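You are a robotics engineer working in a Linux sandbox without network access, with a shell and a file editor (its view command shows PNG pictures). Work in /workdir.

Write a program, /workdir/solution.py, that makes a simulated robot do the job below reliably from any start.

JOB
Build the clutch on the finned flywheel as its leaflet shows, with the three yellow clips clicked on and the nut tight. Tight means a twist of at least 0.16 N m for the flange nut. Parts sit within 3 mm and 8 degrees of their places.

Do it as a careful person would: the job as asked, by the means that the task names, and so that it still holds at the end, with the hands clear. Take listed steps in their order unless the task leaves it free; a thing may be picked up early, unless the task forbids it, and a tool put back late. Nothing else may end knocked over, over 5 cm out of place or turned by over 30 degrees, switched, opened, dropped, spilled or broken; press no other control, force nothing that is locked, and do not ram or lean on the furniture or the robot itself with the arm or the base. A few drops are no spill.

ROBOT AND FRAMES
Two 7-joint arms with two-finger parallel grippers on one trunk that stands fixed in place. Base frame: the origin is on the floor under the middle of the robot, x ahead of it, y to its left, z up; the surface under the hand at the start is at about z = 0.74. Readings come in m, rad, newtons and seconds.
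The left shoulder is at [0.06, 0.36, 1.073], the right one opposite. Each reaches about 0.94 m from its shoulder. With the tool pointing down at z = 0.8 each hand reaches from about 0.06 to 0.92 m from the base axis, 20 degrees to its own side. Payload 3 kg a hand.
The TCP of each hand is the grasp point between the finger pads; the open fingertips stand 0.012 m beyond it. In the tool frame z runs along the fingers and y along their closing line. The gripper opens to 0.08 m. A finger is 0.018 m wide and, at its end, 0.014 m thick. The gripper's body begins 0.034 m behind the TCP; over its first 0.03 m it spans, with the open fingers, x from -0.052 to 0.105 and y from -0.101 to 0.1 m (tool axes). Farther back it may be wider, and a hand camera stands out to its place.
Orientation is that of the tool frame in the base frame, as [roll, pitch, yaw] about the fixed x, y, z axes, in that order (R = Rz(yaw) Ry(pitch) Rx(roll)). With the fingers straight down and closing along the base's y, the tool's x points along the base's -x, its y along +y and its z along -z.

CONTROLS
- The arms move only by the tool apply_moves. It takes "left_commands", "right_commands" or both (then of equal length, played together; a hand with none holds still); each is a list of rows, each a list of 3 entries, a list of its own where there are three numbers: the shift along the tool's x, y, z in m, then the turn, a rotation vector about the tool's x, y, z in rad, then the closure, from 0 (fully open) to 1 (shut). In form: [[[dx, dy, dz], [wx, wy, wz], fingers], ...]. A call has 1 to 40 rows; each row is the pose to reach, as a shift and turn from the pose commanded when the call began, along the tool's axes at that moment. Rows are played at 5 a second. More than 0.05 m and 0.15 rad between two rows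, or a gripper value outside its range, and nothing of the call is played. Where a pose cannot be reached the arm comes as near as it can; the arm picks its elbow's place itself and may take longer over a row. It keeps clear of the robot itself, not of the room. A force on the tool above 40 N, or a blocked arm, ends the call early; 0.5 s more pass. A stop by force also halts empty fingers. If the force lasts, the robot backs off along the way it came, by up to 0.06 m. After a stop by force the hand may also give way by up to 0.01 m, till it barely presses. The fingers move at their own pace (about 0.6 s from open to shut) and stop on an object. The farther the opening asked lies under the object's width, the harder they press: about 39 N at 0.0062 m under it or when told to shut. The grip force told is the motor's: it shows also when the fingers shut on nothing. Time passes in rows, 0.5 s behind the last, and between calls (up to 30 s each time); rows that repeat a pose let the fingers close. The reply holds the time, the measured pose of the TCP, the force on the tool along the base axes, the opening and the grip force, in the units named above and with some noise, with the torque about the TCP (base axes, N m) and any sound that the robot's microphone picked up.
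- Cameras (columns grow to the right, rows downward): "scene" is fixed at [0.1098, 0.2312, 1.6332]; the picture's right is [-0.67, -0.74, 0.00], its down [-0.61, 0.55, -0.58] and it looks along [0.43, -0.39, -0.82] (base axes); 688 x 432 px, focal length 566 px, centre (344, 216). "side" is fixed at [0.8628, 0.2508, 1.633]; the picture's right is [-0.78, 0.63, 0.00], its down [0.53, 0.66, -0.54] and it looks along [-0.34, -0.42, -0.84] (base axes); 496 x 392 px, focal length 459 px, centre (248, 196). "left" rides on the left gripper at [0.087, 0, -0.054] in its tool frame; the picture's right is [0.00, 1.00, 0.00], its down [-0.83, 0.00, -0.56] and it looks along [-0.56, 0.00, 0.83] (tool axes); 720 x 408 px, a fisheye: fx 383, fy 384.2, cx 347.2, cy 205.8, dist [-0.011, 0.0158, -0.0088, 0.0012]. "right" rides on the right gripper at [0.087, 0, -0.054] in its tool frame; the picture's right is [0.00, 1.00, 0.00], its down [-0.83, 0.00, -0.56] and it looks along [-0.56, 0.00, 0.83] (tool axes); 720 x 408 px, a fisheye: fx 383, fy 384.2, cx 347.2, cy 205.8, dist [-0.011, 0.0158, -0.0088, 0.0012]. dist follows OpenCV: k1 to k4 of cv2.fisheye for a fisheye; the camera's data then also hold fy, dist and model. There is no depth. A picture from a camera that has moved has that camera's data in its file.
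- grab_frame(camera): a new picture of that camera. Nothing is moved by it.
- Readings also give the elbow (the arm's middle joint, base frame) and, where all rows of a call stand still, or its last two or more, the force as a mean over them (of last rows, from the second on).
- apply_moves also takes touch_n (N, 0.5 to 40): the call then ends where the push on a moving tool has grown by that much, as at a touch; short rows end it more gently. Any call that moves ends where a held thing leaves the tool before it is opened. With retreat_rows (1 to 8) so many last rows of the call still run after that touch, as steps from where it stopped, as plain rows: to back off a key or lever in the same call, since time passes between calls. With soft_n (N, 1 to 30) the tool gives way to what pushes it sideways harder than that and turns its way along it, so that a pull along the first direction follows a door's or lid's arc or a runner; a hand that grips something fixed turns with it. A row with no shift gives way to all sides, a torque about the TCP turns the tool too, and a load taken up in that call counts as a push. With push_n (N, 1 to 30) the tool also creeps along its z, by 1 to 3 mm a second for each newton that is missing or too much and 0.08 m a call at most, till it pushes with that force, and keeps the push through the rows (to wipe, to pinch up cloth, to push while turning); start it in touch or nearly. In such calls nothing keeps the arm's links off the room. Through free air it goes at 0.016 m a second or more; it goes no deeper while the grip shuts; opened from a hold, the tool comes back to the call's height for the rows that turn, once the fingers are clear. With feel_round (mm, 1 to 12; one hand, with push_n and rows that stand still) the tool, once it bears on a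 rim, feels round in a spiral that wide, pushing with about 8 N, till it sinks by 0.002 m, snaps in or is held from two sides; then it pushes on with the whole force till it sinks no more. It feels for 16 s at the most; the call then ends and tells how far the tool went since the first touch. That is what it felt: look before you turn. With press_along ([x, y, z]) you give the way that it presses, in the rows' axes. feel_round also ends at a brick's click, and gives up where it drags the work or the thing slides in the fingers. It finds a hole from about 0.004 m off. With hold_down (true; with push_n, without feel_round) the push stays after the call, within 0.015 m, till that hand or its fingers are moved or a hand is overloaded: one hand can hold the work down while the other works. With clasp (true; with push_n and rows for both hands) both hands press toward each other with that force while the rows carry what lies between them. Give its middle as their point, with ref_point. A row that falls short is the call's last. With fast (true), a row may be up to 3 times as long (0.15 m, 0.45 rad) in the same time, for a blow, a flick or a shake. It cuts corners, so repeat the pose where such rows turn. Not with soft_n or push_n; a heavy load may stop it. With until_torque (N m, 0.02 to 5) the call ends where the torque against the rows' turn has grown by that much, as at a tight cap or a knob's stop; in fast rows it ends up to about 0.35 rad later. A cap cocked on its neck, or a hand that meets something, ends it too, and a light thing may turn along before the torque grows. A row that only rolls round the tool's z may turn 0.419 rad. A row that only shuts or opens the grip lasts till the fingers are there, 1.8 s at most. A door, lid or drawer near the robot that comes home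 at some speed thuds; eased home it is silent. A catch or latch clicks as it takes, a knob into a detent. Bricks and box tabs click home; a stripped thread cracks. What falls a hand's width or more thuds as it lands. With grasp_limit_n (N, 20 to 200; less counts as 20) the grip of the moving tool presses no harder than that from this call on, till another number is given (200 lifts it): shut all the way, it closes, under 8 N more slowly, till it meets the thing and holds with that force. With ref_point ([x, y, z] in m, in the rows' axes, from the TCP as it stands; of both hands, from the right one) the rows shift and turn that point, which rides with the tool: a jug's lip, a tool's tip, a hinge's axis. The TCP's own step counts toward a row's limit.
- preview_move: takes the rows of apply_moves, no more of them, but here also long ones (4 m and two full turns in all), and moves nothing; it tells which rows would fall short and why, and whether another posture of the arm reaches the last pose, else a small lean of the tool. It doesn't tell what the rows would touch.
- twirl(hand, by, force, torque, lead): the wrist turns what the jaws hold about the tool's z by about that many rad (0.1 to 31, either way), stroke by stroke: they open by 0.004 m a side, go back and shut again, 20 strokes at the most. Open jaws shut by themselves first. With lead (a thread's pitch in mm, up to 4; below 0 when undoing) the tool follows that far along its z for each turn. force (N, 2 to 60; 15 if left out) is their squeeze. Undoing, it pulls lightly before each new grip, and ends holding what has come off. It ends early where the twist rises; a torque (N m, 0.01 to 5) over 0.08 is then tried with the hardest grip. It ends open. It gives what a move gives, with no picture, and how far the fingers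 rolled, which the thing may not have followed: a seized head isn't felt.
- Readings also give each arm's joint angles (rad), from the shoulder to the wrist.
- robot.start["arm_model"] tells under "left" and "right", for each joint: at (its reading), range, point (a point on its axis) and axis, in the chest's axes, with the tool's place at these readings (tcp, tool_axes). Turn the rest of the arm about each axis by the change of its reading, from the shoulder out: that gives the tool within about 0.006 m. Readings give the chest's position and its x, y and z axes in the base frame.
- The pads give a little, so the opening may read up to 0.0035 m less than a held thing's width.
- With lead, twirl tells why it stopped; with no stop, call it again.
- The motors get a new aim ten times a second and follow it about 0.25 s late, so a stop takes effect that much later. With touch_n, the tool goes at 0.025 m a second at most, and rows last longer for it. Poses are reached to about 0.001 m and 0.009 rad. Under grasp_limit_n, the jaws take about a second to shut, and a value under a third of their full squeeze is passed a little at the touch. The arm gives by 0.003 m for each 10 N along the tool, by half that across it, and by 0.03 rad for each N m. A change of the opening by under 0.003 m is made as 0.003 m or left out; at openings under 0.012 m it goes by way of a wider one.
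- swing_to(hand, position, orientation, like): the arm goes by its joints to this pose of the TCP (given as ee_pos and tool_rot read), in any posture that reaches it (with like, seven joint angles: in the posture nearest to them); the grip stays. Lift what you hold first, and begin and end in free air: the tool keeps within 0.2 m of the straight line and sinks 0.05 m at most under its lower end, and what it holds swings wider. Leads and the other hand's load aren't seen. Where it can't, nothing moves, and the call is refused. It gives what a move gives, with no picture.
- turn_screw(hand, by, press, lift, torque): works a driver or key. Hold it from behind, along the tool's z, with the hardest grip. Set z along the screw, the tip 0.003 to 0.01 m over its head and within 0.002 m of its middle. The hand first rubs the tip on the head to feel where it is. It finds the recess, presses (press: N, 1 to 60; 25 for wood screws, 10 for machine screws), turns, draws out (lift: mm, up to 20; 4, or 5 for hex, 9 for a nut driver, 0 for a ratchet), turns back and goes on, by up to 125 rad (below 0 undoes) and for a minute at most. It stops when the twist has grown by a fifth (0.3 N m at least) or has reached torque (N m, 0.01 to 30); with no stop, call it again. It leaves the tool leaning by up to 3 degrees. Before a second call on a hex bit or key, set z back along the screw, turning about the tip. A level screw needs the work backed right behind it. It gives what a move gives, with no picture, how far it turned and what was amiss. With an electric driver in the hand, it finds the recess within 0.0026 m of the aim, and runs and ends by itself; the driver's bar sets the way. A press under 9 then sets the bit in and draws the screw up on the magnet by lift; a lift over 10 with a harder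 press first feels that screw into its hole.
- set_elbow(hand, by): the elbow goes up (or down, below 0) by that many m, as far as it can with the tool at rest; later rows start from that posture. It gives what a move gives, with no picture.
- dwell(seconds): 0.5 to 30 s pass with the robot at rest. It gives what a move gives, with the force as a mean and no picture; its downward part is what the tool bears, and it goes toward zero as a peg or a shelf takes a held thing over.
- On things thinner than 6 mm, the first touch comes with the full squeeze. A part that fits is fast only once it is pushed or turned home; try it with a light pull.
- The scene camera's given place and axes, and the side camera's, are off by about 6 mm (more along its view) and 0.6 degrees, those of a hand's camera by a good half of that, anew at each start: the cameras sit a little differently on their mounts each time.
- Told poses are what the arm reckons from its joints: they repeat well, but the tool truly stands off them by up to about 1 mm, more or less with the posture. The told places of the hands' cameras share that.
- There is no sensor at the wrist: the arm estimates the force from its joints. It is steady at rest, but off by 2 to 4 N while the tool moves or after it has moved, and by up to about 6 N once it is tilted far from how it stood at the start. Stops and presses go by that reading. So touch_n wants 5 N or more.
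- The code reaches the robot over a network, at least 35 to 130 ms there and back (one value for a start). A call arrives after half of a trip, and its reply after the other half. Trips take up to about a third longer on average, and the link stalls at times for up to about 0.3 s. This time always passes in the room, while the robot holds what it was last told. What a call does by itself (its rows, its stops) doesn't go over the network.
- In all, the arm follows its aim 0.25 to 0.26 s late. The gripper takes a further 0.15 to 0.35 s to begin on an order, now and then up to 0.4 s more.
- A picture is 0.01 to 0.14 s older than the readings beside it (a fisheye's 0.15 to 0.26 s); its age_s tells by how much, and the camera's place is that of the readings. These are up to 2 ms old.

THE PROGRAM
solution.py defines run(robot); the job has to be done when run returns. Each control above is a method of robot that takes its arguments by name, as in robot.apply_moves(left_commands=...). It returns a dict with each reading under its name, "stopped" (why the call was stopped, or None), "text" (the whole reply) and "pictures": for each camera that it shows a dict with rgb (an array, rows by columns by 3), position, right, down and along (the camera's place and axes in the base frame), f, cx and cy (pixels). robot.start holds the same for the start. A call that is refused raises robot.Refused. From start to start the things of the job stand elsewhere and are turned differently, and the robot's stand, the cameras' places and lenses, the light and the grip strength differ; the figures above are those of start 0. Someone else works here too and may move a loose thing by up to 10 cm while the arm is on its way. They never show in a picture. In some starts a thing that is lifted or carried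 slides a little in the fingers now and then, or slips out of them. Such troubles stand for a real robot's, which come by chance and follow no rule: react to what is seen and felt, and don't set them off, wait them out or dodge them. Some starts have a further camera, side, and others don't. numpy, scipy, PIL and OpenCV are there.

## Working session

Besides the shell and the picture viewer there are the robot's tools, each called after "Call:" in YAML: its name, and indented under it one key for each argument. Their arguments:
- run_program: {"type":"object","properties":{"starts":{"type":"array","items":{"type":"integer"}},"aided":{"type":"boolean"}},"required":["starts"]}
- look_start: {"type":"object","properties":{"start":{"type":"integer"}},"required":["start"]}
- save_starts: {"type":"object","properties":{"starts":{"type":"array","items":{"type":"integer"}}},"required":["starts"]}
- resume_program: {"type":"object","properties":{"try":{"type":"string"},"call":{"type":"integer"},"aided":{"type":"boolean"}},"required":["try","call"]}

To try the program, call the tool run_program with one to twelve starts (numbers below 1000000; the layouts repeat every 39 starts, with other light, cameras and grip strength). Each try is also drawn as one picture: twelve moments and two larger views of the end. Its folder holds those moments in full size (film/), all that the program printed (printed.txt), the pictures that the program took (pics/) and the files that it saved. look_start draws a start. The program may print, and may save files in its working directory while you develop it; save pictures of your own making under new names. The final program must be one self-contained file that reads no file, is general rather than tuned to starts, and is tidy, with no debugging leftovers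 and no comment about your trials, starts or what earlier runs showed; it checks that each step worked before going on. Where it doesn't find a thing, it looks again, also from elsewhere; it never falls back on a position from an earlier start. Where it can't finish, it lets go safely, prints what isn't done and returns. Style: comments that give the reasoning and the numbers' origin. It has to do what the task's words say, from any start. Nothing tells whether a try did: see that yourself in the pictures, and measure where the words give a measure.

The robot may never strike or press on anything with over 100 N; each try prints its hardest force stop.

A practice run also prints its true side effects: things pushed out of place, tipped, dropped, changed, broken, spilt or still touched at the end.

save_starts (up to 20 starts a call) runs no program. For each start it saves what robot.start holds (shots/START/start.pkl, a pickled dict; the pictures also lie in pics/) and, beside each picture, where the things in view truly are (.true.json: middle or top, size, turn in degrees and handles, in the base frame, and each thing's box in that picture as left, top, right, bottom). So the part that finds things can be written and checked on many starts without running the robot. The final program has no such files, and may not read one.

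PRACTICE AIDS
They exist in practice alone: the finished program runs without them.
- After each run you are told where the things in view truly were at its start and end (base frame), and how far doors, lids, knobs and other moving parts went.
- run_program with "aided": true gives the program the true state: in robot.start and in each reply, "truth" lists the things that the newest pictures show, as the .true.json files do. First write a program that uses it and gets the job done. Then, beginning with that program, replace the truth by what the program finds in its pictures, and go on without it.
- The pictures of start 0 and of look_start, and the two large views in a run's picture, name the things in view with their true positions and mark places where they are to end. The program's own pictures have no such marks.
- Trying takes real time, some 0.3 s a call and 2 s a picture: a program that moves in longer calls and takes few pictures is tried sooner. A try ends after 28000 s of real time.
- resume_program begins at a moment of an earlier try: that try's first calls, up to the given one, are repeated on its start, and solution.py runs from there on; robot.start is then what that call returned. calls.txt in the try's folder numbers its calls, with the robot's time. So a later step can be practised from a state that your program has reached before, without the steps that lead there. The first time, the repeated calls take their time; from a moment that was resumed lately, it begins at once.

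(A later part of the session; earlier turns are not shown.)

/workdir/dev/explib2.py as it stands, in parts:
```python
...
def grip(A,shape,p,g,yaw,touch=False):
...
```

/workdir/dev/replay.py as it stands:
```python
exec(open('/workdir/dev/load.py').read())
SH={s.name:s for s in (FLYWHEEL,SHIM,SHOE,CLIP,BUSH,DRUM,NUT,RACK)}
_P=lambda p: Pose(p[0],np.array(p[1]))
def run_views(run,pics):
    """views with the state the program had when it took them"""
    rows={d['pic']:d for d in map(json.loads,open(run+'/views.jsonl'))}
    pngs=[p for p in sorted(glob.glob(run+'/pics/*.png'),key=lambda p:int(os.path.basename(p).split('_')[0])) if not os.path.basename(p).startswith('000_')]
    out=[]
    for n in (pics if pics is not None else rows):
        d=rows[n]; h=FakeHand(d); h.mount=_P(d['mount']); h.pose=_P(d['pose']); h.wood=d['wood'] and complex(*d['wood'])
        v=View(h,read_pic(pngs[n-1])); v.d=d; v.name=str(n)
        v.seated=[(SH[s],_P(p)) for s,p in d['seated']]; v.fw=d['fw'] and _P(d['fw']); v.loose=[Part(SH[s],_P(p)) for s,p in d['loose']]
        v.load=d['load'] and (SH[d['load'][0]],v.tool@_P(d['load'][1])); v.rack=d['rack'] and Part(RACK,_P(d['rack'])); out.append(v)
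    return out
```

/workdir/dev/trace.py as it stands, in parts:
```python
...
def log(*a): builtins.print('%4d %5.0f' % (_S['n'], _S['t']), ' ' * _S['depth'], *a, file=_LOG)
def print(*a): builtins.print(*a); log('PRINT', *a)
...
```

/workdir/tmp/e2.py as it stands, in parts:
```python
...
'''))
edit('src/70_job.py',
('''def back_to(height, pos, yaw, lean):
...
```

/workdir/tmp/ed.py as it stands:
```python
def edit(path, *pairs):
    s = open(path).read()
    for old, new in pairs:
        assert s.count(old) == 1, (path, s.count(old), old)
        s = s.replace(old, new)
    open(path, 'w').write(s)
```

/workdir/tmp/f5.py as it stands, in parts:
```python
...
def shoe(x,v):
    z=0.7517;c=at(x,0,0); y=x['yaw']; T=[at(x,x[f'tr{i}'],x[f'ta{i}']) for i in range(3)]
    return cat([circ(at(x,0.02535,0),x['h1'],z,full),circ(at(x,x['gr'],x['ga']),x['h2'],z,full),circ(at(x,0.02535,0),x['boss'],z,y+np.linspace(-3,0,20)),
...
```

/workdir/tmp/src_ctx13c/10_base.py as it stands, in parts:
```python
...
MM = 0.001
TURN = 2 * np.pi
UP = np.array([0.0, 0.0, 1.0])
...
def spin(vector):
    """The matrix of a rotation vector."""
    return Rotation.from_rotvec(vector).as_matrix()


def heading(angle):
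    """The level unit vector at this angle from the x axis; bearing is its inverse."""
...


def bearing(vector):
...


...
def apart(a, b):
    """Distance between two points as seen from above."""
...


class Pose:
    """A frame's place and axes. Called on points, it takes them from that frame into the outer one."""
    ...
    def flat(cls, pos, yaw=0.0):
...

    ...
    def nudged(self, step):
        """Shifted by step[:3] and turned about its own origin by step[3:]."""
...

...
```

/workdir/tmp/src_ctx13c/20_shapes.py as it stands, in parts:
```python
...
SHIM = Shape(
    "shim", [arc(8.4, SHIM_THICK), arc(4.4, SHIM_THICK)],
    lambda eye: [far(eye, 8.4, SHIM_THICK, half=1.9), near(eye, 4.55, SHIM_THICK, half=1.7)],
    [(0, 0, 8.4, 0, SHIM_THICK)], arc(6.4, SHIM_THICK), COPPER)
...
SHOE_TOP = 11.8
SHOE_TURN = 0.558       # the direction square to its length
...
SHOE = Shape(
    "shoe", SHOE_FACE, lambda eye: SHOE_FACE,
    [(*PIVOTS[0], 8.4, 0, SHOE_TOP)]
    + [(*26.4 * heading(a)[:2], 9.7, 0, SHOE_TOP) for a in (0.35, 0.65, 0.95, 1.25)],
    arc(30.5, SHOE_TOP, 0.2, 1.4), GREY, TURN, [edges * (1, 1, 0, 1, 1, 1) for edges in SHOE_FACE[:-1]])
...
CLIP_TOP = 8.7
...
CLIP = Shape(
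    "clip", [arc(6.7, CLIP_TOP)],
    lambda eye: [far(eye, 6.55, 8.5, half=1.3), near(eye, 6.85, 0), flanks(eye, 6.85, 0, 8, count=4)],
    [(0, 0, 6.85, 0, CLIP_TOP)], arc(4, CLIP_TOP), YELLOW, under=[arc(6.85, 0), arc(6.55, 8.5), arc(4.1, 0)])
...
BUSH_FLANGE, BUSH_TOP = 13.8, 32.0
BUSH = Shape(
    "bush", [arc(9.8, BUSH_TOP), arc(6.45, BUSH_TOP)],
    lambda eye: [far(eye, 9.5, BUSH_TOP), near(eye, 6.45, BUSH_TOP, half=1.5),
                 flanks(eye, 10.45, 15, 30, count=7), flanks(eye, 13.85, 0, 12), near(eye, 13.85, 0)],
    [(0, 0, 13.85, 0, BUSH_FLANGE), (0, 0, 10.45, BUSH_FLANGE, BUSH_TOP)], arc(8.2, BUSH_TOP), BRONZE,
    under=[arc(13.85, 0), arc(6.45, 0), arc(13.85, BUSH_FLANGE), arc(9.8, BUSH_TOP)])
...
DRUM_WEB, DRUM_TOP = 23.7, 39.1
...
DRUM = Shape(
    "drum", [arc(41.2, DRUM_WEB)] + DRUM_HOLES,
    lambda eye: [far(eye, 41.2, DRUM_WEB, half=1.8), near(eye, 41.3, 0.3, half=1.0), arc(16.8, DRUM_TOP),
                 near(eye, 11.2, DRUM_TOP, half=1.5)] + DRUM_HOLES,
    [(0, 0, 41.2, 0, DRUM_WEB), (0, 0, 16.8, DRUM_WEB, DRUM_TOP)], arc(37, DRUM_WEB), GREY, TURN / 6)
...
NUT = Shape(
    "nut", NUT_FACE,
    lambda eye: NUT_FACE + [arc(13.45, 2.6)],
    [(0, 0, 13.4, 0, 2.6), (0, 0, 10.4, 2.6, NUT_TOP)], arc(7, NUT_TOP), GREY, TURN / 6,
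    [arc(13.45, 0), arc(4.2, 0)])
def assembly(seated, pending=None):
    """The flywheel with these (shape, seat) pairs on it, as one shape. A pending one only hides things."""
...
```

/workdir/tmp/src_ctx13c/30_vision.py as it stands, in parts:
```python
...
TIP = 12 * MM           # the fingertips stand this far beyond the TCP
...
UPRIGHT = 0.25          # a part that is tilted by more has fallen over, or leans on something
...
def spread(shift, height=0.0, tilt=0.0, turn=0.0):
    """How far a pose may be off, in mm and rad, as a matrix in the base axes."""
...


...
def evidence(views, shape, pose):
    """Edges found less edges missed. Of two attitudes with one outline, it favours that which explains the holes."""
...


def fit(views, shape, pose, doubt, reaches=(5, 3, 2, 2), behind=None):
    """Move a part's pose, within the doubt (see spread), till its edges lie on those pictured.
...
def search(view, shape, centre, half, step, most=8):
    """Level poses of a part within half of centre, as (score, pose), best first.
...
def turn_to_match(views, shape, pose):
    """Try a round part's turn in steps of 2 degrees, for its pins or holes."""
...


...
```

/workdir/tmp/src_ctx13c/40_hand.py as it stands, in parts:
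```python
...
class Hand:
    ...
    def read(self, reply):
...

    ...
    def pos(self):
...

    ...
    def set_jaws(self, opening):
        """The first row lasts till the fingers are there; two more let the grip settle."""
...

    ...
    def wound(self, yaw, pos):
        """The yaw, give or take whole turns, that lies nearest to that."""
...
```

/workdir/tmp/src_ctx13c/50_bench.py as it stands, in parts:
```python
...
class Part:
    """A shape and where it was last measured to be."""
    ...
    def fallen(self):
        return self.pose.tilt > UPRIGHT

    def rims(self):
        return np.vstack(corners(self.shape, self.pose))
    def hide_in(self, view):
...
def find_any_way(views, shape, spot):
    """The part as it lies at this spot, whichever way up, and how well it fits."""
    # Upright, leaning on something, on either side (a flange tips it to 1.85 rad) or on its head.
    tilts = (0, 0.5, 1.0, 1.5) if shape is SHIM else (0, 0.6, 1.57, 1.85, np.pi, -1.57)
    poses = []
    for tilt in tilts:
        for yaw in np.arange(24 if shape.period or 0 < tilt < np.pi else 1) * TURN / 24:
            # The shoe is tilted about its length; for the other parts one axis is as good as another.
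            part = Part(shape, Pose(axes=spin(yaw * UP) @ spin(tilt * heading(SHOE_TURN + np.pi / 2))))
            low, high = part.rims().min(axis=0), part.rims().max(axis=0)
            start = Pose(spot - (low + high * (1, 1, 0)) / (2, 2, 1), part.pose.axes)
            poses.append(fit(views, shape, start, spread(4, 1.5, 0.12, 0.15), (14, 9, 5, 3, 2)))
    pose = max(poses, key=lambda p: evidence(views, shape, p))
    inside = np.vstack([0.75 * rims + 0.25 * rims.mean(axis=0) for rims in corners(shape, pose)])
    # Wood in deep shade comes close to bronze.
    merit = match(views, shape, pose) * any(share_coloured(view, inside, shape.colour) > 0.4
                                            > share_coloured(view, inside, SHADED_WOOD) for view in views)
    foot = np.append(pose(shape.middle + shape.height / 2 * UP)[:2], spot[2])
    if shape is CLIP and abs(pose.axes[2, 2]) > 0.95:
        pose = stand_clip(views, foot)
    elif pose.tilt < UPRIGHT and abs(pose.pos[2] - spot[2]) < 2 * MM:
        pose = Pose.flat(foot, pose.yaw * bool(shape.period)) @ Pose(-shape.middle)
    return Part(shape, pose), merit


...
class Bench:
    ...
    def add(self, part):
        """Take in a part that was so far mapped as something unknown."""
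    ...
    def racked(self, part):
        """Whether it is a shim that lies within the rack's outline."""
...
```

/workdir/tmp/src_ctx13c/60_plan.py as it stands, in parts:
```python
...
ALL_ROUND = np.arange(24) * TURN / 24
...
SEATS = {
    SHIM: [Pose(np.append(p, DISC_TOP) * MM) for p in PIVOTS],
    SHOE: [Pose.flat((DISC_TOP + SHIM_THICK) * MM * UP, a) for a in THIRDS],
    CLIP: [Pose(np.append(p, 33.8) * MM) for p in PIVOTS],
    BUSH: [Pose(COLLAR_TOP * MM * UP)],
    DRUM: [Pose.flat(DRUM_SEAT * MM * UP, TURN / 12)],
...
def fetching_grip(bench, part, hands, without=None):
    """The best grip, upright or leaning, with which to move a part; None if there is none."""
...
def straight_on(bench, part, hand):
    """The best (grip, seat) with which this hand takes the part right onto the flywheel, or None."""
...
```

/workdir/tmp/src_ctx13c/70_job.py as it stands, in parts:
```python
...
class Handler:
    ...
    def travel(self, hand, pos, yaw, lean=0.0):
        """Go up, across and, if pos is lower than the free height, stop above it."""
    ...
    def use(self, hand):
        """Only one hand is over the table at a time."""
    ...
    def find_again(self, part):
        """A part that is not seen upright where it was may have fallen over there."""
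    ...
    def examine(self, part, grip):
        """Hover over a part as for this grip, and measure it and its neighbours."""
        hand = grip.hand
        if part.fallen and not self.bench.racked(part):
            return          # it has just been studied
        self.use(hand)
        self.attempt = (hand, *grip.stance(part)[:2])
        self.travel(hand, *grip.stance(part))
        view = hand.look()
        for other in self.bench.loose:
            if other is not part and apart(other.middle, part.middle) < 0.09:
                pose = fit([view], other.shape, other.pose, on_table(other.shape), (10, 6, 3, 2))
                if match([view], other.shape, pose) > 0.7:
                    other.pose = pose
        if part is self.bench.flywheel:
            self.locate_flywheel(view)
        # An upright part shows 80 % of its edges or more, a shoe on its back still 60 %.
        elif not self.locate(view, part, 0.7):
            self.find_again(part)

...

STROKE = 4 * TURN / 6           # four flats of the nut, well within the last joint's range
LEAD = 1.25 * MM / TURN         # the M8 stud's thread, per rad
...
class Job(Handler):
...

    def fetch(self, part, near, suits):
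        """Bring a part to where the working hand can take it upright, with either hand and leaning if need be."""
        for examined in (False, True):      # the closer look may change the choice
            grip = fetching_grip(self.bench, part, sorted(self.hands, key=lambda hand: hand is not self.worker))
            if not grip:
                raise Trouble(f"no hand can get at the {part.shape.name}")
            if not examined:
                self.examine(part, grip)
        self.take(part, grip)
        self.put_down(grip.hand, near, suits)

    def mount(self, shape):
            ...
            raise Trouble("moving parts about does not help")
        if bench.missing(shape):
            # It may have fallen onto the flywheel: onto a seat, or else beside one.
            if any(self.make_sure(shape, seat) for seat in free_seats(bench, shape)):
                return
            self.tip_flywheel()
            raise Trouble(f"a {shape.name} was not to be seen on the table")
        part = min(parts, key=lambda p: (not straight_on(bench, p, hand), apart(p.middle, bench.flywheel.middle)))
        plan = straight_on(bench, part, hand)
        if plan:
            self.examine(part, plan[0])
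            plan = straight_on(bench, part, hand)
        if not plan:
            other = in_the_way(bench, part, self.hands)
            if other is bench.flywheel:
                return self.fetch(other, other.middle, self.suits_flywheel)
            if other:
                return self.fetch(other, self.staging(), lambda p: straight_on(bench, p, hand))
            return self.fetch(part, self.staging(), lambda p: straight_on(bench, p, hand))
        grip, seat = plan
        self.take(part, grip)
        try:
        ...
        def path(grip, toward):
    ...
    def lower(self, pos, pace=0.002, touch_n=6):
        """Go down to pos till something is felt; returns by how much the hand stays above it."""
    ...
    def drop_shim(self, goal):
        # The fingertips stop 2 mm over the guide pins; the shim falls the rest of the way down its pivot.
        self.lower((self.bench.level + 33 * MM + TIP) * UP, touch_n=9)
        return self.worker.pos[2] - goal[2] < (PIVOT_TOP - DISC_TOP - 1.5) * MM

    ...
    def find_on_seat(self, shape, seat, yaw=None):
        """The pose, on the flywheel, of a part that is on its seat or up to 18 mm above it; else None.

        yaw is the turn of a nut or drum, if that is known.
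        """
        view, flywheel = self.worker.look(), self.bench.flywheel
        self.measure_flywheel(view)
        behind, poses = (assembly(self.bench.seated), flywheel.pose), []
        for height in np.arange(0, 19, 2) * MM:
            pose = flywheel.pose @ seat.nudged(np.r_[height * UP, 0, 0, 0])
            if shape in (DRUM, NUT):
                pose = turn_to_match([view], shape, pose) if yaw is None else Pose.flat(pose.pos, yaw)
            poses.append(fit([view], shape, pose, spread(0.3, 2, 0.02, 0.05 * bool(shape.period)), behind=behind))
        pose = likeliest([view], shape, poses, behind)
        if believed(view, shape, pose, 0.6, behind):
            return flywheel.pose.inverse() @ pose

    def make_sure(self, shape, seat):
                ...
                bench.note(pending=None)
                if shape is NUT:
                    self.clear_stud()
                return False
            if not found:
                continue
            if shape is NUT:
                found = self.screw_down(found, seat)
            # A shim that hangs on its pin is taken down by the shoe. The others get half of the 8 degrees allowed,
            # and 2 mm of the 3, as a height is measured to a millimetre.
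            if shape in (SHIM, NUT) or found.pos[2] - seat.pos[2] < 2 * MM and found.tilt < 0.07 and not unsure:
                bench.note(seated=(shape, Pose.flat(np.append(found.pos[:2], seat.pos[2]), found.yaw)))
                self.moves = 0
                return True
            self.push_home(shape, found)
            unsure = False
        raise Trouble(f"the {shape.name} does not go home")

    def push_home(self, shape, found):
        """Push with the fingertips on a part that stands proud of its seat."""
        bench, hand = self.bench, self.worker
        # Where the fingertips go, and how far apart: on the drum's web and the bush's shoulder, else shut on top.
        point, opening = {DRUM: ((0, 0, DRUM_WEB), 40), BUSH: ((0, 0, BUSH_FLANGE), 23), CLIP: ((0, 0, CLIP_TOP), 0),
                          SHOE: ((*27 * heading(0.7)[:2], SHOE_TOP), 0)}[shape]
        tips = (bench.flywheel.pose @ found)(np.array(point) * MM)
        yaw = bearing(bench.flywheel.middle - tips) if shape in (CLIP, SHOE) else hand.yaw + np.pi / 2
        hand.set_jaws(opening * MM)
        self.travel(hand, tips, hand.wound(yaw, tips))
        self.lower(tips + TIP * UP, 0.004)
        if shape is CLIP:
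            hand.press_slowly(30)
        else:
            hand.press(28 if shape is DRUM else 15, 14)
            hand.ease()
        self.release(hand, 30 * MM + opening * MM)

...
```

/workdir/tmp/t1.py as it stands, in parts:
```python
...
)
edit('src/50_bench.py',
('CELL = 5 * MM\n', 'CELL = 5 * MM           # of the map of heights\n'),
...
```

View /workdir/tmp/v.png

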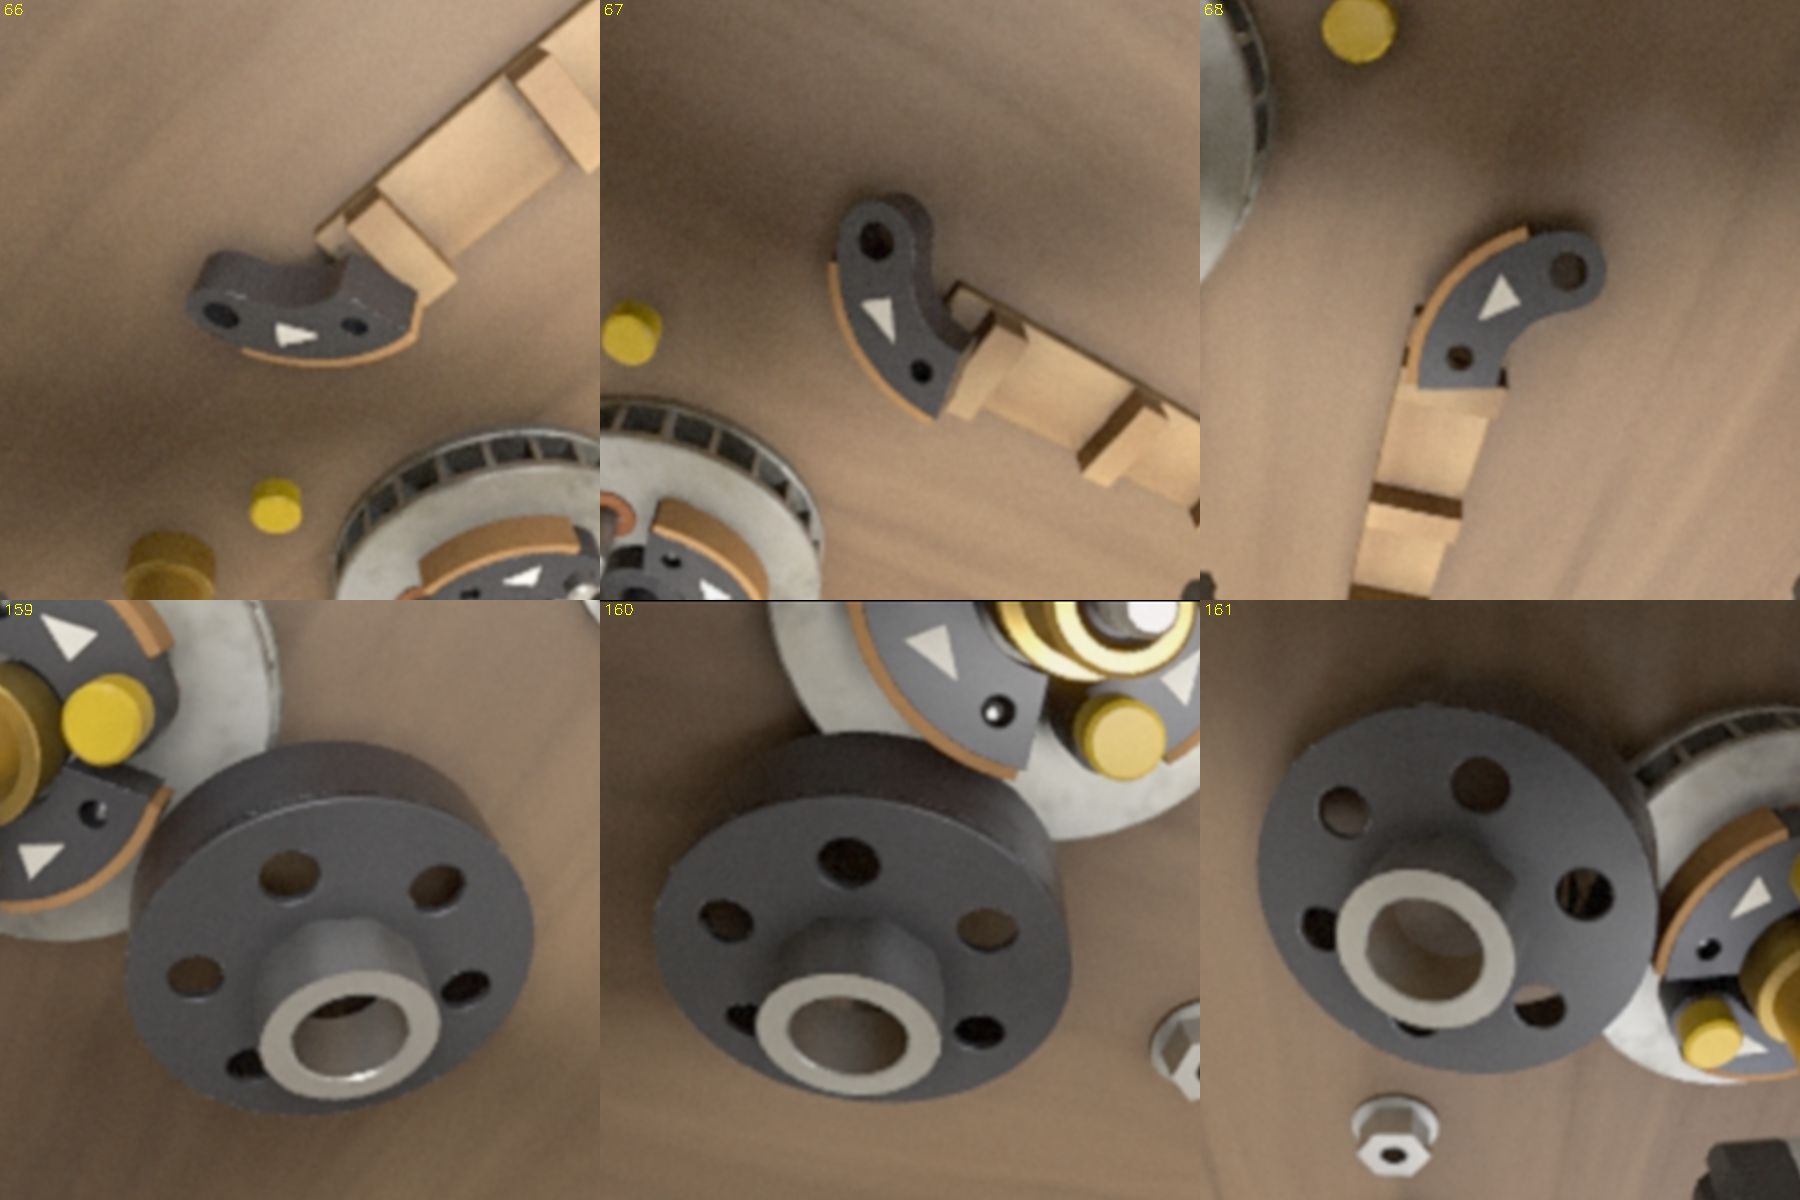

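```bash
cd /workdir && cat > tmp/e1.py <<'EOF'
import sys; sys.path.insert(0,'tmp')
from ed import edit
edit('src/50_bench.py',
("""        return self.pose.tilt > UPRIGHT

""","""        \"\"\"Whether it has fallen over, or leans on something at least as high as the rack's base.\"\"\"
        return self.pose.tilt > min(UPRIGHT, 2.5 * MM / self.shape.radius)

"""),
("""    # Upright, leaning on something, on either side (a flange tips it to 1.85 rad) or on its head.
    tilts = (0, 0.5, 1.0, 1.5) if shape is SHIM else (0, 0.6, 1.57, 1.85, np.pi, -1.57)
""","""    # Upright, leaning on something, on either side (a flange tips it to 1.85 rad) or on its head.
    # The drum is too broad to turn over in so short a fall.
    tilts = {SHIM: (0, 0.5, 1.0, 1.5), DRUM: (0, 0.25, 0.5, 1.0, 1.57)}.get(shape, (0, 0.6, 1.57, 1.85, np.pi, -1.57))
"""),
)
edit('src/70_job.py',
("""        for height in np.arange(0, 19, 2) * MM:
            pose = flywheel.pose @ seat.nudged(np.r_[height * UP, 0, 0, 0])
            if shape in (DRUM, NUT):
                pose = turn_to_match([view], shape, pose) if yaw is None else Pose.flat(pose.pos, yaw)
            poses.append(fit([view], shape, pose, spread(0.3, 2, 0.02, 0.05 * bool(shape.period)), behind=behind))
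""","""        for height in np.arange(0, 19, 2) * MM:
            pose = flywheel.pose @ seat.nudged(np.r_[height * UP, 0, 0, 0])
            if shape in (DRUM, NUT):
                pose = turn_to_match([view], shape, pose) if yaw is None else Pose.flat(pose.pos, yaw)
            poses.append(fit([view], shape, pose, spread(0.3, 2, 0.02, 0.05 * bool(shape.period)), behind=behind))
            if shape is SHIM and height:        # it may have jammed aslant on its pin
                poses += [fit([view], shape, Pose(pose.pos, spin(0.5 * heading(way))), spread(0.3, 2, 0.15),
                              behind=behind) for way in ALL_ROUND[::3]]
"""),
("""            # A shim that hangs on its pin is taken down by the shoe. The others get half of the 8 degrees allowed,
            # and 2 mm of the 3, as a height is measured to a millimetre.
            if shape in (SHIM, NUT) or found.pos[2] - seat.pos[2] < 2 * MM and found.tilt < 0.07 and not unsure:
""","""            # A part gets half of the 8 degrees allowed, and 2 mm of the 3, as a height is measured to a millimetre.
            home = found.pos[2] - seat.pos[2] < 2 * MM and found.tilt < 0.07 and not unsure
            # A shim that hangs lower on its pin than the fingertips can follow is taken down by the shoe.
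            if home or shape is NUT or shape is SHIM and found.pos[2] < OVER_GUIDES:
"""),
("""        # Where the fingertips go, and how far apart: on the drum's web and the bush's shoulder, else shut on top.
        point, opening = {DRUM: ((0, 0, DRUM_WEB), 40), BUSH: ((0, 0, BUSH_FLANGE), 23), CLIP: ((0, 0, CLIP_TOP), 0),
                          SHOE: ((*27 * heading(0.7)[:2], SHOE_TOP), 0)}[shape]
        tips = (bench.flywheel.pose @ found)(np.array(point) * MM)
        yaw = bearing(bench.flywheel.middle - tips) if shape in (CLIP, SHOE) else hand.yaw + np.pi / 2
        hand.set_jaws(opening * MM)
        self.travel(hand, tips, hand.wound(yaw, tips))
        self.lower(tips + TIP * UP, 0.004)
        if shape is CLIP:
""","""        # Where the fingertips go, and how far apart: astride of a hub or a pin, else shut on top.
        point, opening = {DRUM: ((0, 0, DRUM_WEB), 40), BUSH: ((0, 0, BUSH_FLANGE), 23), SHIM: ((0, 0, 8), 12),
                          CLIP: ((0, 0, CLIP_TOP), 0), SHOE: ((*27 * heading(0.7)[:2], SHOE_TOP), 0)}[shape]
        tips = (bench.flywheel.pose @ Pose.flat(found.pos, found.yaw))(np.array(point) * MM)
        yaw = hand.yaw + np.pi / 2 if shape in (DRUM, BUSH) else bearing(bench.flywheel.middle - tips)
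        hand.set_jaws(opening * MM)
        self.travel(hand, tips, hand.wound(yaw, tips))
        self.lower(tips + TIP * UP, 0.004)
        if shape is SHIM:
            self.drop_shim(tips)
        elif shape is CLIP:
"""),
("""        # The fingertips stop 2 mm over the guide pins; the shim falls the rest of the way down its pivot.
        self.lower((self.bench.level + 33 * MM + TIP) * UP, touch_n=9)
""","""        # The shim falls the rest of the way down its pivot.
        self.lower((self.bench.level + OVER_GUIDES + TIP) * UP, touch_n=9)
"""),
("""STROKE = 4 * TURN / 6 ""","""OVER_GUIDES = 33 * MM           # at this height the fingertips are 2 mm clear of the flywheel's guide pins
STROKE = 4 * TURN / 6 """),
)
EOF
python3 tmp/e1.py && dev/build.sh && cat tmp/q5.py && cat dev/load.py | head -40 && cat > tmp/h5.py <<'EOF'
exec(open('/workdir/dev/replay.py').read())
import time
vs=run_views('runs/061_start179',[159,160,161])
for v in vs:
    Part(assembly(v.seated,(DRUM,SEATS[DRUM][0])),v.fw).hide_in(v)
for spot in ([0.6354,-0.215,0.74],[0.64,-0.21,0.74],[0.63,-0.22,0.74]):
    t=time.time(); p,m=find_any_way(vs,DRUM,np.array(spot)); print(p.pose.pos,p.pose.tilt,p.pose.axes[:,2],m,evidence(vs,DRUM,p.pose),time.time()-t)
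EOF
python3 tmp/h5.py
```

```text
import sys
__name__='x'
exec(open('/workdir/tmp/q2.py').read())
rng=np.random.default_rng(int(sys.argv[1]))
class Done(Exception): pass
for n in range(int(sys.argv[2])):
    s=int(rng.integers(39)); job,b=bench_of(s); job.worker=job.hands[1]
    shape=[CLIP,BUSH,NUT,SHOE,CLIP][n%5]; p=next(q for q in b.loose if q.shape is shape)
    ok=[x for x in b.bare if min(apart(x,q.middle)-q.shape.radius for q in b.parts() if q is not p)>0.03 and apart(x,b.flywheel.middle)<0.22]
    place=ok[rng.integers(len(ok))]; yaw=rng.uniform(0,TURN); tilt=np.pi if shape is SHOE or n%10==4 else 1.57
    p.pose=Pose(axes=spin(yaw*UP)@spin(tilt*heading(SHOE_TURN+np.pi/2))); low,high=p.rims().min(0),p.rims().max(0)
    p.pose=Pose(place-(low+high*(1,1,0))/(2,2,1),p.pose.axes); p.axis=p.pose.axes[:,2]
    t0=time.time(); g=fetching_grip(b,p,job.hands[::-1]); msg='%2d %s %s tilt %.1f'%(s,shape.name,(place[:2]*1000).round(),tilt)
    if not g: print(msg,'NO GRIP'); continue
    h=g.hand; st=g.stance(p); h.pose=tool_pose(*st); h.yaw,h.lean=st[1:]; h.opening=g.hold.width
    h.load=Load(p,g,h.pose.inverse()@p.pose); t1=time.time()
    def carry(hand,pos,yaw,lean): raise Done('%s yaw %.2f'%((pos[:2]*1000).round(),yaw))
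    job.carry=carry
    try: job.put_down(h,job.staging(),lambda q: straight_on(b,q,job.worker))
    except (Done,Trouble) as e: print(msg,h.side,'lean %.2f -> %.2f rights %.2f'%(g.lean,g.last_lean,g.hold.rights),e,'%.1fs %.1fs'%(t1-t0,time.time()-t1))
import pickle,glob,sys,os,json,time
for f in sorted(glob.glob('/workdir/src/[1-8]*.py'))+['/workdir/dev/draw.py']: exec(compile(open(f).read(),f,'exec'))
np.set_printoptions(suppress=True,linewidth=200,precision=4)
class FakeHand:
    def __init__(s,d): s.told_mount=s.mount=Pose(*map(np.array,d['told'])); s.opening=d['opening']; s.side=d['side']
def load_views(pattern,hands=None):
    hands={} if hands is None else hands; out=[]
    for f in sorted(glob.glob(pattern)):
        d=pickle.load(open(f,'rb')); h=hands.setdefault(d['side'],FakeHand(d)); h.opening=d['opening']
        if 'mount' in d and not hasattr(h,'own'): h.mount=Pose(*d['mount'])
        h.pose=Pose(d['pos'],d['axes'])
        v=View(h,d['pic']); v.name=os.path.basename(f)[:-4]; v.d=d; out.append(v)
    return out
def read_pic(png):
    j=json.load(open(png[:-4]+'.json')); j['rgb']=cv2.imread(png)[:,:,::-1].copy(); return j
def survey_views(run):
    info=json.load(open(run+'/info.json')); pngs=[p for p in sorted(glob.glob(run+'/pics/*.png')) if '000_' not in p]
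    hands={}; out=[]
    for d,png in zip(info['views'],pngs):
        new=d['side'] not in hands; h=hands.setdefault(d['side'],FakeHand(d)); h.opening=d['opening']; pic=read_pic(png)
        h.pose=camera_pose(pic)@Pose(*map(np.array,d['told'])).inverse(); v=View(h,pic); v.name=png[-13:-4]; out.append(v)
    for side in hands:
        mine=[v for v in out if v.hand.side==side]; find_pads(hands[side],min(mine,key=lambda v:v.tool.pos[0])); hands[side].wood=np.median(np.vstack([v.chroma[v.clear>0] for v in mine]),axis=0)@(1,1j)
    return out,info['things']
SURVEYS=sorted(glob.glob('/workdir/runs/01[78]_start*'))
[ 0.6262 -0.2146  0.7509] 0.28523383791872536 [ 0.2774 -0.0472  0.9596] 0.7149532710280374 276.0 2.9657442569732666
[ 0.6293 -0.2155  0.7791] 1.6082815261923809 [ 0.8319  0.5537 -0.0375] 0.20398009950248755 -119.0 2.829632520675659
[ 0.6261 -0.2146  0.751 ] 0.2744952667928527 [ 0.2671 -0.0462  0.9626] 0.9438377535101404 569.0 2.816033363342285
```

```bash
cd /workdir && cat > tmp/h5.py <<'EOF'
exec(open('/workdir/dev/replay.py').read())
import time
vs=run_views('runs/061_start179',[159,160,161])
for v in vs:
    Part(assembly(v.seated,(DRUM,SEATS[DRUM][0])),v.fw).hide_in(v)
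def faw(views, shape, spot, reaches, sh):
    tilts = (0, 0.25, 0.5, 1.0, 1.57)
    poses = []
    for tilt in tilts:
        for yaw in np.arange(24 if shape.period or 0 < tilt < np.pi else 1) * TURN / 24:
            part = Part(shape, Pose(axes=spin(yaw * UP) @ spin(tilt * heading(SHOE_TURN + np.pi / 2))))
            low, high = part.rims().min(axis=0), part.rims().max(axis=0)
            start = Pose(spot - (low + high * (1, 1, 0)) / (2, 2, 1), part.pose.axes)
            poses.append(fit(views, shape, start, spread(sh, 1.5, 0.12, 0.15), reaches))
    pose = max(poses, key=lambda p: evidence(views, shape, p))
    e0=evidence(views,shape,pose)
    poses=[fit(views, shape, pose@Pose.flat((0,0,0),k*shape.period/4), spread(4, 1.5, 0.12, 0.15), (14,9,5,3,2)) for k in range(4)]
    pose = max(poses, key=lambda p: evidence(views, shape, p))
    return '%4d>%4d t%.2f'%(e0,evidence(views,shape,pose),pose.tilt)
for d in ((0,0),(5,5),(10,0),(0,10),(-10,0),(0,-10),(15,0),(10,10)):
    spot=np.array([0.6315+d[0]*MM,-0.2155+d[1]*MM,0.74])
    print(d,[faw(vs,DRUM,spot,r,sh) for r,sh in (((14,9,5,3,2),4),((28,14,9,5,3,2),8),((40,24,14,9,5,3,2),10))])
EOF
python3 tmp/h5.py; sed -n 1,130p src/30_vision.py | grep -n "def misses" -A40
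```

```text
(0, 0) [' 574> 565 t0.27', ' 573> 564 t0.27', ' 573> 573 t0.27']
(5, 5) ['-128>-126 t1.57', ' 571> 571 t0.27', ' 571> 569 t0.27']
(10, 0) ['-147>-134 t1.64', '-114>-112 t1.52', ' 573> 569 t0.27']
(0, 10) ['-123>-108 t1.56', ' 569> 571 t0.27', ' 571> 571 t0.27']
(-10, 0) ['-113>-113 t1.61', ' 571> 571 t0.27', ' 569> 571 t0.27']
(0, -10) [' -89>-113 t1.61', ' -96> -94 t1.77', ' 574> 573 t0.27']
(15, 0) ['-137>-103 t1.61', ' -95> -75 t1.83', ' -62> -29 t1.86']
(10, 10) ['-115>-118 t1.66', ' -98> -99 t1.67', ' 569> 564 t0.27']
89:    def misses(self, edges, reach):
90-        """Look across each edge for its image, up to reach pixels either way.
91-
92-        Returns how far off it lies (NaN where there is none), and by how many
93-        pixels a shift of the point along the base axes would close that gap.
94-        """
95-        points = edges[:, :3]
96-        pixels = self.project(points)
97-        slope = np.stack([self.project(points + 1e-5 * e) - pixels for e in np.eye(3)], axis=2) / 1e-5
98-        along = np.einsum("nij,nj->ni", slope, edges[:, 3:])
99-        along /= np.linalg.norm(along, axis=1, keepdims=True) + 1e-9
100-        across = along[:, ::-1] * (1, -1)
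101-        steps = np.arange(-reach - 1, reach + 1.1, 0.5)
102-        track = pixels[:, None] + steps[:, None] * across[:, None]
103-        # Three tracks side by side calm the grain.
104-        profile = sum(self.sample(self.image, track + s * along[:, None], cv2.INTER_CUBIC) for s in (-1, 0, 1)) / 3
105-        grey = np.exp(profile)
106-        change = np.linalg.norm(grey[:, 2:] - grey[:, :-2], axis=2) / grey.mean(axis=(1, 2))[:, None]
107-        before, here, after = change[:, :-2], change[:, 1:-1], change[:, 2:]
108-        steps = steps[2:-2]
109-        # Of several edges take a strong and near one; 0.05 is twice the grain.
110-        merit = np.where((here >= before) & (here > after) & (here > 0.05),
111-                         np.minimum(here, 0.3) * np.exp(-(steps / reach) ** 2), 0)
112-        best = np.arange(len(points)), merit.argmax(axis=1)
113-        # A parabola through the peak places it to a fraction of a pixel.
114-        bend = before[best] - 2 * here[best] + after[best]
115-        gap = steps[best[1]] + 0.25 * (before[best] - after[best]) / np.minimum(bend, -1e-9)
116-        return np.where(merit[best] > 0, gap, np.nan), np.einsum("ni,nij->nj", across, slope)
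117-
118-
119-def corners(shape, pose):
120-    """For each cylinder of a part, the points round its two rims."""
121-    rim = np.array([heading(a) for a in np.arange(24) * TURN / 24])
122-    return [pose(np.vstack([rim * radius + (x, y, z) for z in (low, high)]))
123-            for x, y, radius, low, high in shape.solids]
124-
125-
126-def visible_edges(view, shape, pose, behind=None, every=False):
127-    """The part's edges that this picture can show, in the base frame.
128-
129-    behind is another (shape, pose) that may hide some of them.
```

```bash
cd /workdir && cat > tmp/e2.py <<'EOF'
import sys; sys.path.insert(0,'tmp')
from ed import edit
edit('src/50_bench.py',
("""    poses = []
    for tilt in tilts:
        for yaw in np.arange(24 if""","""    # The spot may be off by a third of the part's radius, and a mm is about 3 px.
    size = max(shape.radius / MM, 14)
    poses, reaches = [], [reach for reach in (40, 24, 14, 9, 5, 3, 2) if reach <= size]
    for tilt in tilts:
        for yaw in np.arange(24 if"""),
("spread(4, 1.5, 0.12, 0.15), (14, 9, 5, 3, 2)))","spread(0.3 * size, 1.5, 0.12, 0.15), reaches))"),
)
EOF
python3 tmp/e2.py; cat > tmp/h6.py <<'EOF'
exec(open('/workdir/dev/replay.py').read())
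import re
print(SHOE.radius)
for f in sorted(glob.glob('runs/0[56]*/log.txt')):
    if not glob.glob(os.path.dirname(f)+'/pics/1*.png'): continue
    pics=[]; seen=set()
    for l in open(f):
        if ' study [' in l: pics=[]
        m=re.search(r'look -> pic (\d+)',l)
        if m: pics.append(int(m.group(1)))
        m=re.search(r'any_way (\w+) \[ *([-\d.]+) +([-\d.]+) *\] (.*)',l)
        if m:
            spot=np.array([float(m.group(2)),float(m.group(3)),0])*MM; key=(m.group(1),*np.round(spot/0.01))
            if key in seen: continue
            seen.add(key)
            try: vs=run_views(os.path.dirname(f),pics)
            except Exception: continue
            spot[2]=vs[0].d['level']; sh=SH[m.group(1)]
            for v in vs:
                Part(assembly(v.seated),v.fw).hide_in(v)
                for o in v.loose:
                    if not (o.shape is sh and apart(o.middle,spot)<0.05): o.hide_in(v)
            p,me=find_any_way(vs,sh,spot)
            print(f[5:17],m.group(1),m.group(4),' => ',np.round((p.pose.pos-[0,0,0.74])/MM,1),'t%.2f merit %.2f'%(p.pose.tilt,me))
EOF
python3 tmp/h6.py
```

```text
0.024822853968412495
056_start113 bush [ 869.7 -191.7   -0.4] y0.0 t0.00 merit 0.91 m0.84  =>  [ 869.7 -191.7   -0.4] t0.00 merit 0.89
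056_start113 nut [ 847.3 -122.2   -0.4] y143.3 t0.00 merit 0.79 m0.59  =>  [ 847.4 -122.2   -0.4] t0.00 merit 0.80
056_start133 shim [698.1  65.5  11.2] y94.1 t1.44 merit 0.78 m0.78  =>  [697.9  64.8  12.2] t1.42 merit 0.76
056_start133 shim [698.7  65.2  13.5] y97.3 t1.46 merit 0.78 m0.78  =>  [698.5  64.9  14.2] t1.40 merit 0.77
056_start155 shoe [579.4  91.8   7.2] y26.5 t0.22 merit 0.95 m0.95  =>  [579.4  91.8   7.2] t0.22 merit 0.95
056_start155 shoe [553.7  95.6   5.5] y16.5 t0.18 merit 0.98 m0.98  =>  [553.7  95.6   5.5] t0.18 merit 0.98
058_start157 clip [463.8 -76.6   6. ] y145.6 t1.54 merit 0.92 m0.92  =>  [463.8 -76.6   6.1] t1.55 merit 0.92
061_start173 shim [287.4 158.9   5. ] y-75.0 t1.37 merit 0.00 m0.75  =>  [287.4 160.1   5.3] t1.37 merit 0.00
061_start173 shim [805.4 319.7   6.9] y175.1 t1.50 merit 0.00 m0.14  =>  [807.1 318.7   5.5] t1.52 merit 0.00
061_start173 shim [892.6 404.9   6.8] y-57.5 t1.45 merit 0.00 m0.54  =>  [890.9 410.9   7.4] t1.48 merit 0.00
061_start173 shim [845.7 370.1   7.2] y-171.6 t1.50 merit 0.00 m0.00  =>  [845.7 370.    7.2] t1.50 merit 0.00
061_start173 shim [921.8 394.6   2. ] y13.1 t1.51 merit 0.00 m0.72  =>  [921.6 394.6   2. ] t1.50 merit 0.00
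061_start173 shim [826.4 324.3   9.2] y-100.2 t1.87 merit 0.00 m0.53  =>  [824.7 327.3   7.8] t1.89 merit 0.00
061_start173 shim [886.8 372.8   7.2] y-29.6 t1.71 merit 0.00 m0.32  =>  [889.5 372.7   6.9] t1.82 merit 0.00
061_start173 shim [284.7 415.7   7.2] y75.6 t1.74 merit 0.00 m0.69  =>  [284.7 415.5   7.2] t1.74 merit 0.00
061_start173 shim [892.8 405.7   8. ] y-31.3 t1.73 merit 0.00 m0.79  =>  [892.9 405.7   8. ] t1.72 merit 0.00
061_start173 shim [834.7 366.4   8.1] y133.3 t1.97 merit 0.00 m0.51  =>  [834.5 366.3   8.4] t1.98 merit 0.00
061_start173 shim [732.4 416.5   5.5] y-39.3 t2.10 merit 0.00 m0.77  =>  [728.8 416.4   5.3] t2.10 merit 0.00
061_start173 shim [703.1 478.    8. ] y-16.5 t1.78 merit 0.77 m0.77  =>  [703.6 478.3   9.6] t1.78 merit 0.79
061_start173 shim [714.5 428.6   8.6] y-143.0 t1.54 merit 0.00 m0.63  =>  [717.9 423.9   7.7] t1.92 merit 0.00
061_start173 shim [919.6 356.8   8.8] y-50.7 t1.83 merit 0.00 m0.79  =>  [919.7 356.7   8.7] t1.83 merit 0.00
061_start173 shim [915.6 400.    4.9] y-174.5 t1.79 merit 0.00 m0.81  =>  [915.2 399.6   5.5] t1.80 merit 0.00
061_start178 shoe [570.8 -16.3  13.7] y-72.4 t0.43 merit 0.93 m0.93  =>  [570.8 -16.3  13.7] t0.43 merit 0.93
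061_start178 shoe [581.3  -1.8  40.9] y61.8 t1.94 merit 0.00 m0.48  =>  [581.6  -1.5  40.1] t1.94 merit 0.00
061_start179 drum [ 632.4 -215.8   34. ] y-115.1 t2.87 merit 0.95 m0.95  =>  [ 626.1 -214.6   11. ] t0.27 merit 0.95
061_start179 drum [ 632.8 -215.6   34.5] y-114.5 t2.88 merit 0.90 m0.90  =>  [ 626.3 -214.6   11.1] t0.27 merit 0.95
061_start179 drum [ 631.3 -188.6   39.6] y-117.1 t3.04 merit 0.19 m0.19  =>  [ 626.2 -210.6   28.7] t1.67 merit 0.23
```

```bash
cd /workdir && cat > tmp/e3.py <<'EOF'
import sys; sys.path.insert(0,'tmp')
from ed import edit
edit('src/70_job.py',
("""        plan = straight_on(bench, part, hand)
        if plan:
            self.examine(part, plan[0])
            plan = straight_on(bench, part, hand)
        if not plan:
""","""        plan = straight_on(bench, part, hand)
        self.examine(part, plan[0] if plan else self.way_to_fetch(part))
        plan = straight_on(bench, part, hand)
        if not plan:
"""),
("""    def fetch(self, part, near, suits):
""","""    def way_to_fetch(self, part):
        return fetching_grip(self.bench, part, sorted(self.hands, key=lambda hand: hand is not self.worker))

    def fetch(self, part, near, suits):
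"""),
("""            grip = fetching_grip(self.bench, part, sorted(self.hands, key=lambda hand: hand is not self.worker))
""","""            grip = self.way_to_fetch(part)
"""),
("""        if part.fallen and not self.bench.racked(part):
            return          # it has just been studied
        self.use(hand)
""","""        if part.studied:
            return
        # One picture cannot tell a height. It is in doubt at the rack, and where no grip is found or one has failed.
        failed = any(apart(pos, part.middle) < 0.025 for _, pos, _ in bench.mishaps)
        if (not grip or failed or bench.at_rack(part)) and part is not bench.flywheel and not bench.racked(part):
            return self.find_again(part)
        if not grip:
            return
        hand = grip.hand
        self.use(hand)
"""),
("""        \"\"\"Hover over a part as for this grip, and measure it and its neighbours.\"\"\"
        hand = grip.hand
""","""        \"\"\"Hover over a part as for this grip, and measure it and its neighbours.\"\"\"
        bench = self.bench
"""),
)
EOF
sed -n 1,60p tmp/q2.py
```

```text
exec(open('/workdir/dev/offline.py').read())
import time
B={**pickle.load(open('tmp/benches0.pkl','rb')),**pickle.load(open('tmp/benches1.pkl','rb'))}
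def bench_of(s):
    job=Job(_R()); b=job.bench; d=B[s]; b.fixtures,b.bare=d['fixtures'],d['bare']; b.flywheel=Part(assembly([]),Pose(*d['fw'])); b.loose=[Part(SH[n],Pose(p,a)) for n,p,a in d['loose']]
    return job,b
if __name__=='__main__':
  for s in sorted(B):
    job,b=bench_of(s); out=[]; t0=time.time()
    for p in b.loose:
        if p.shape is SHIM: continue
        gr=fetching_grip(b,p,job.hands[::-1])
        if not gr: out.append('%s %s NONE'%(p.shape.name,(p.middle[:2]*1000).round()))
        else:
            st=gr.stance(p); c=effort(gr.hand,b.obstacles(p),*st,gr.opening)
            if c>2.5: out.append('%s %s c%.1f lean %.2f sw%d st%d rm%d'%(p.shape.name,(p.middle[:2]*1000).round(),c,st[2],gr.sweep,1000*gr.hand.stretch(*st),1000*gr.hand.room(b.obstacles(p),tool_pose(*st),gr.opening)))
    print(s,'%.1fs'%(time.time()-t0),out)
```

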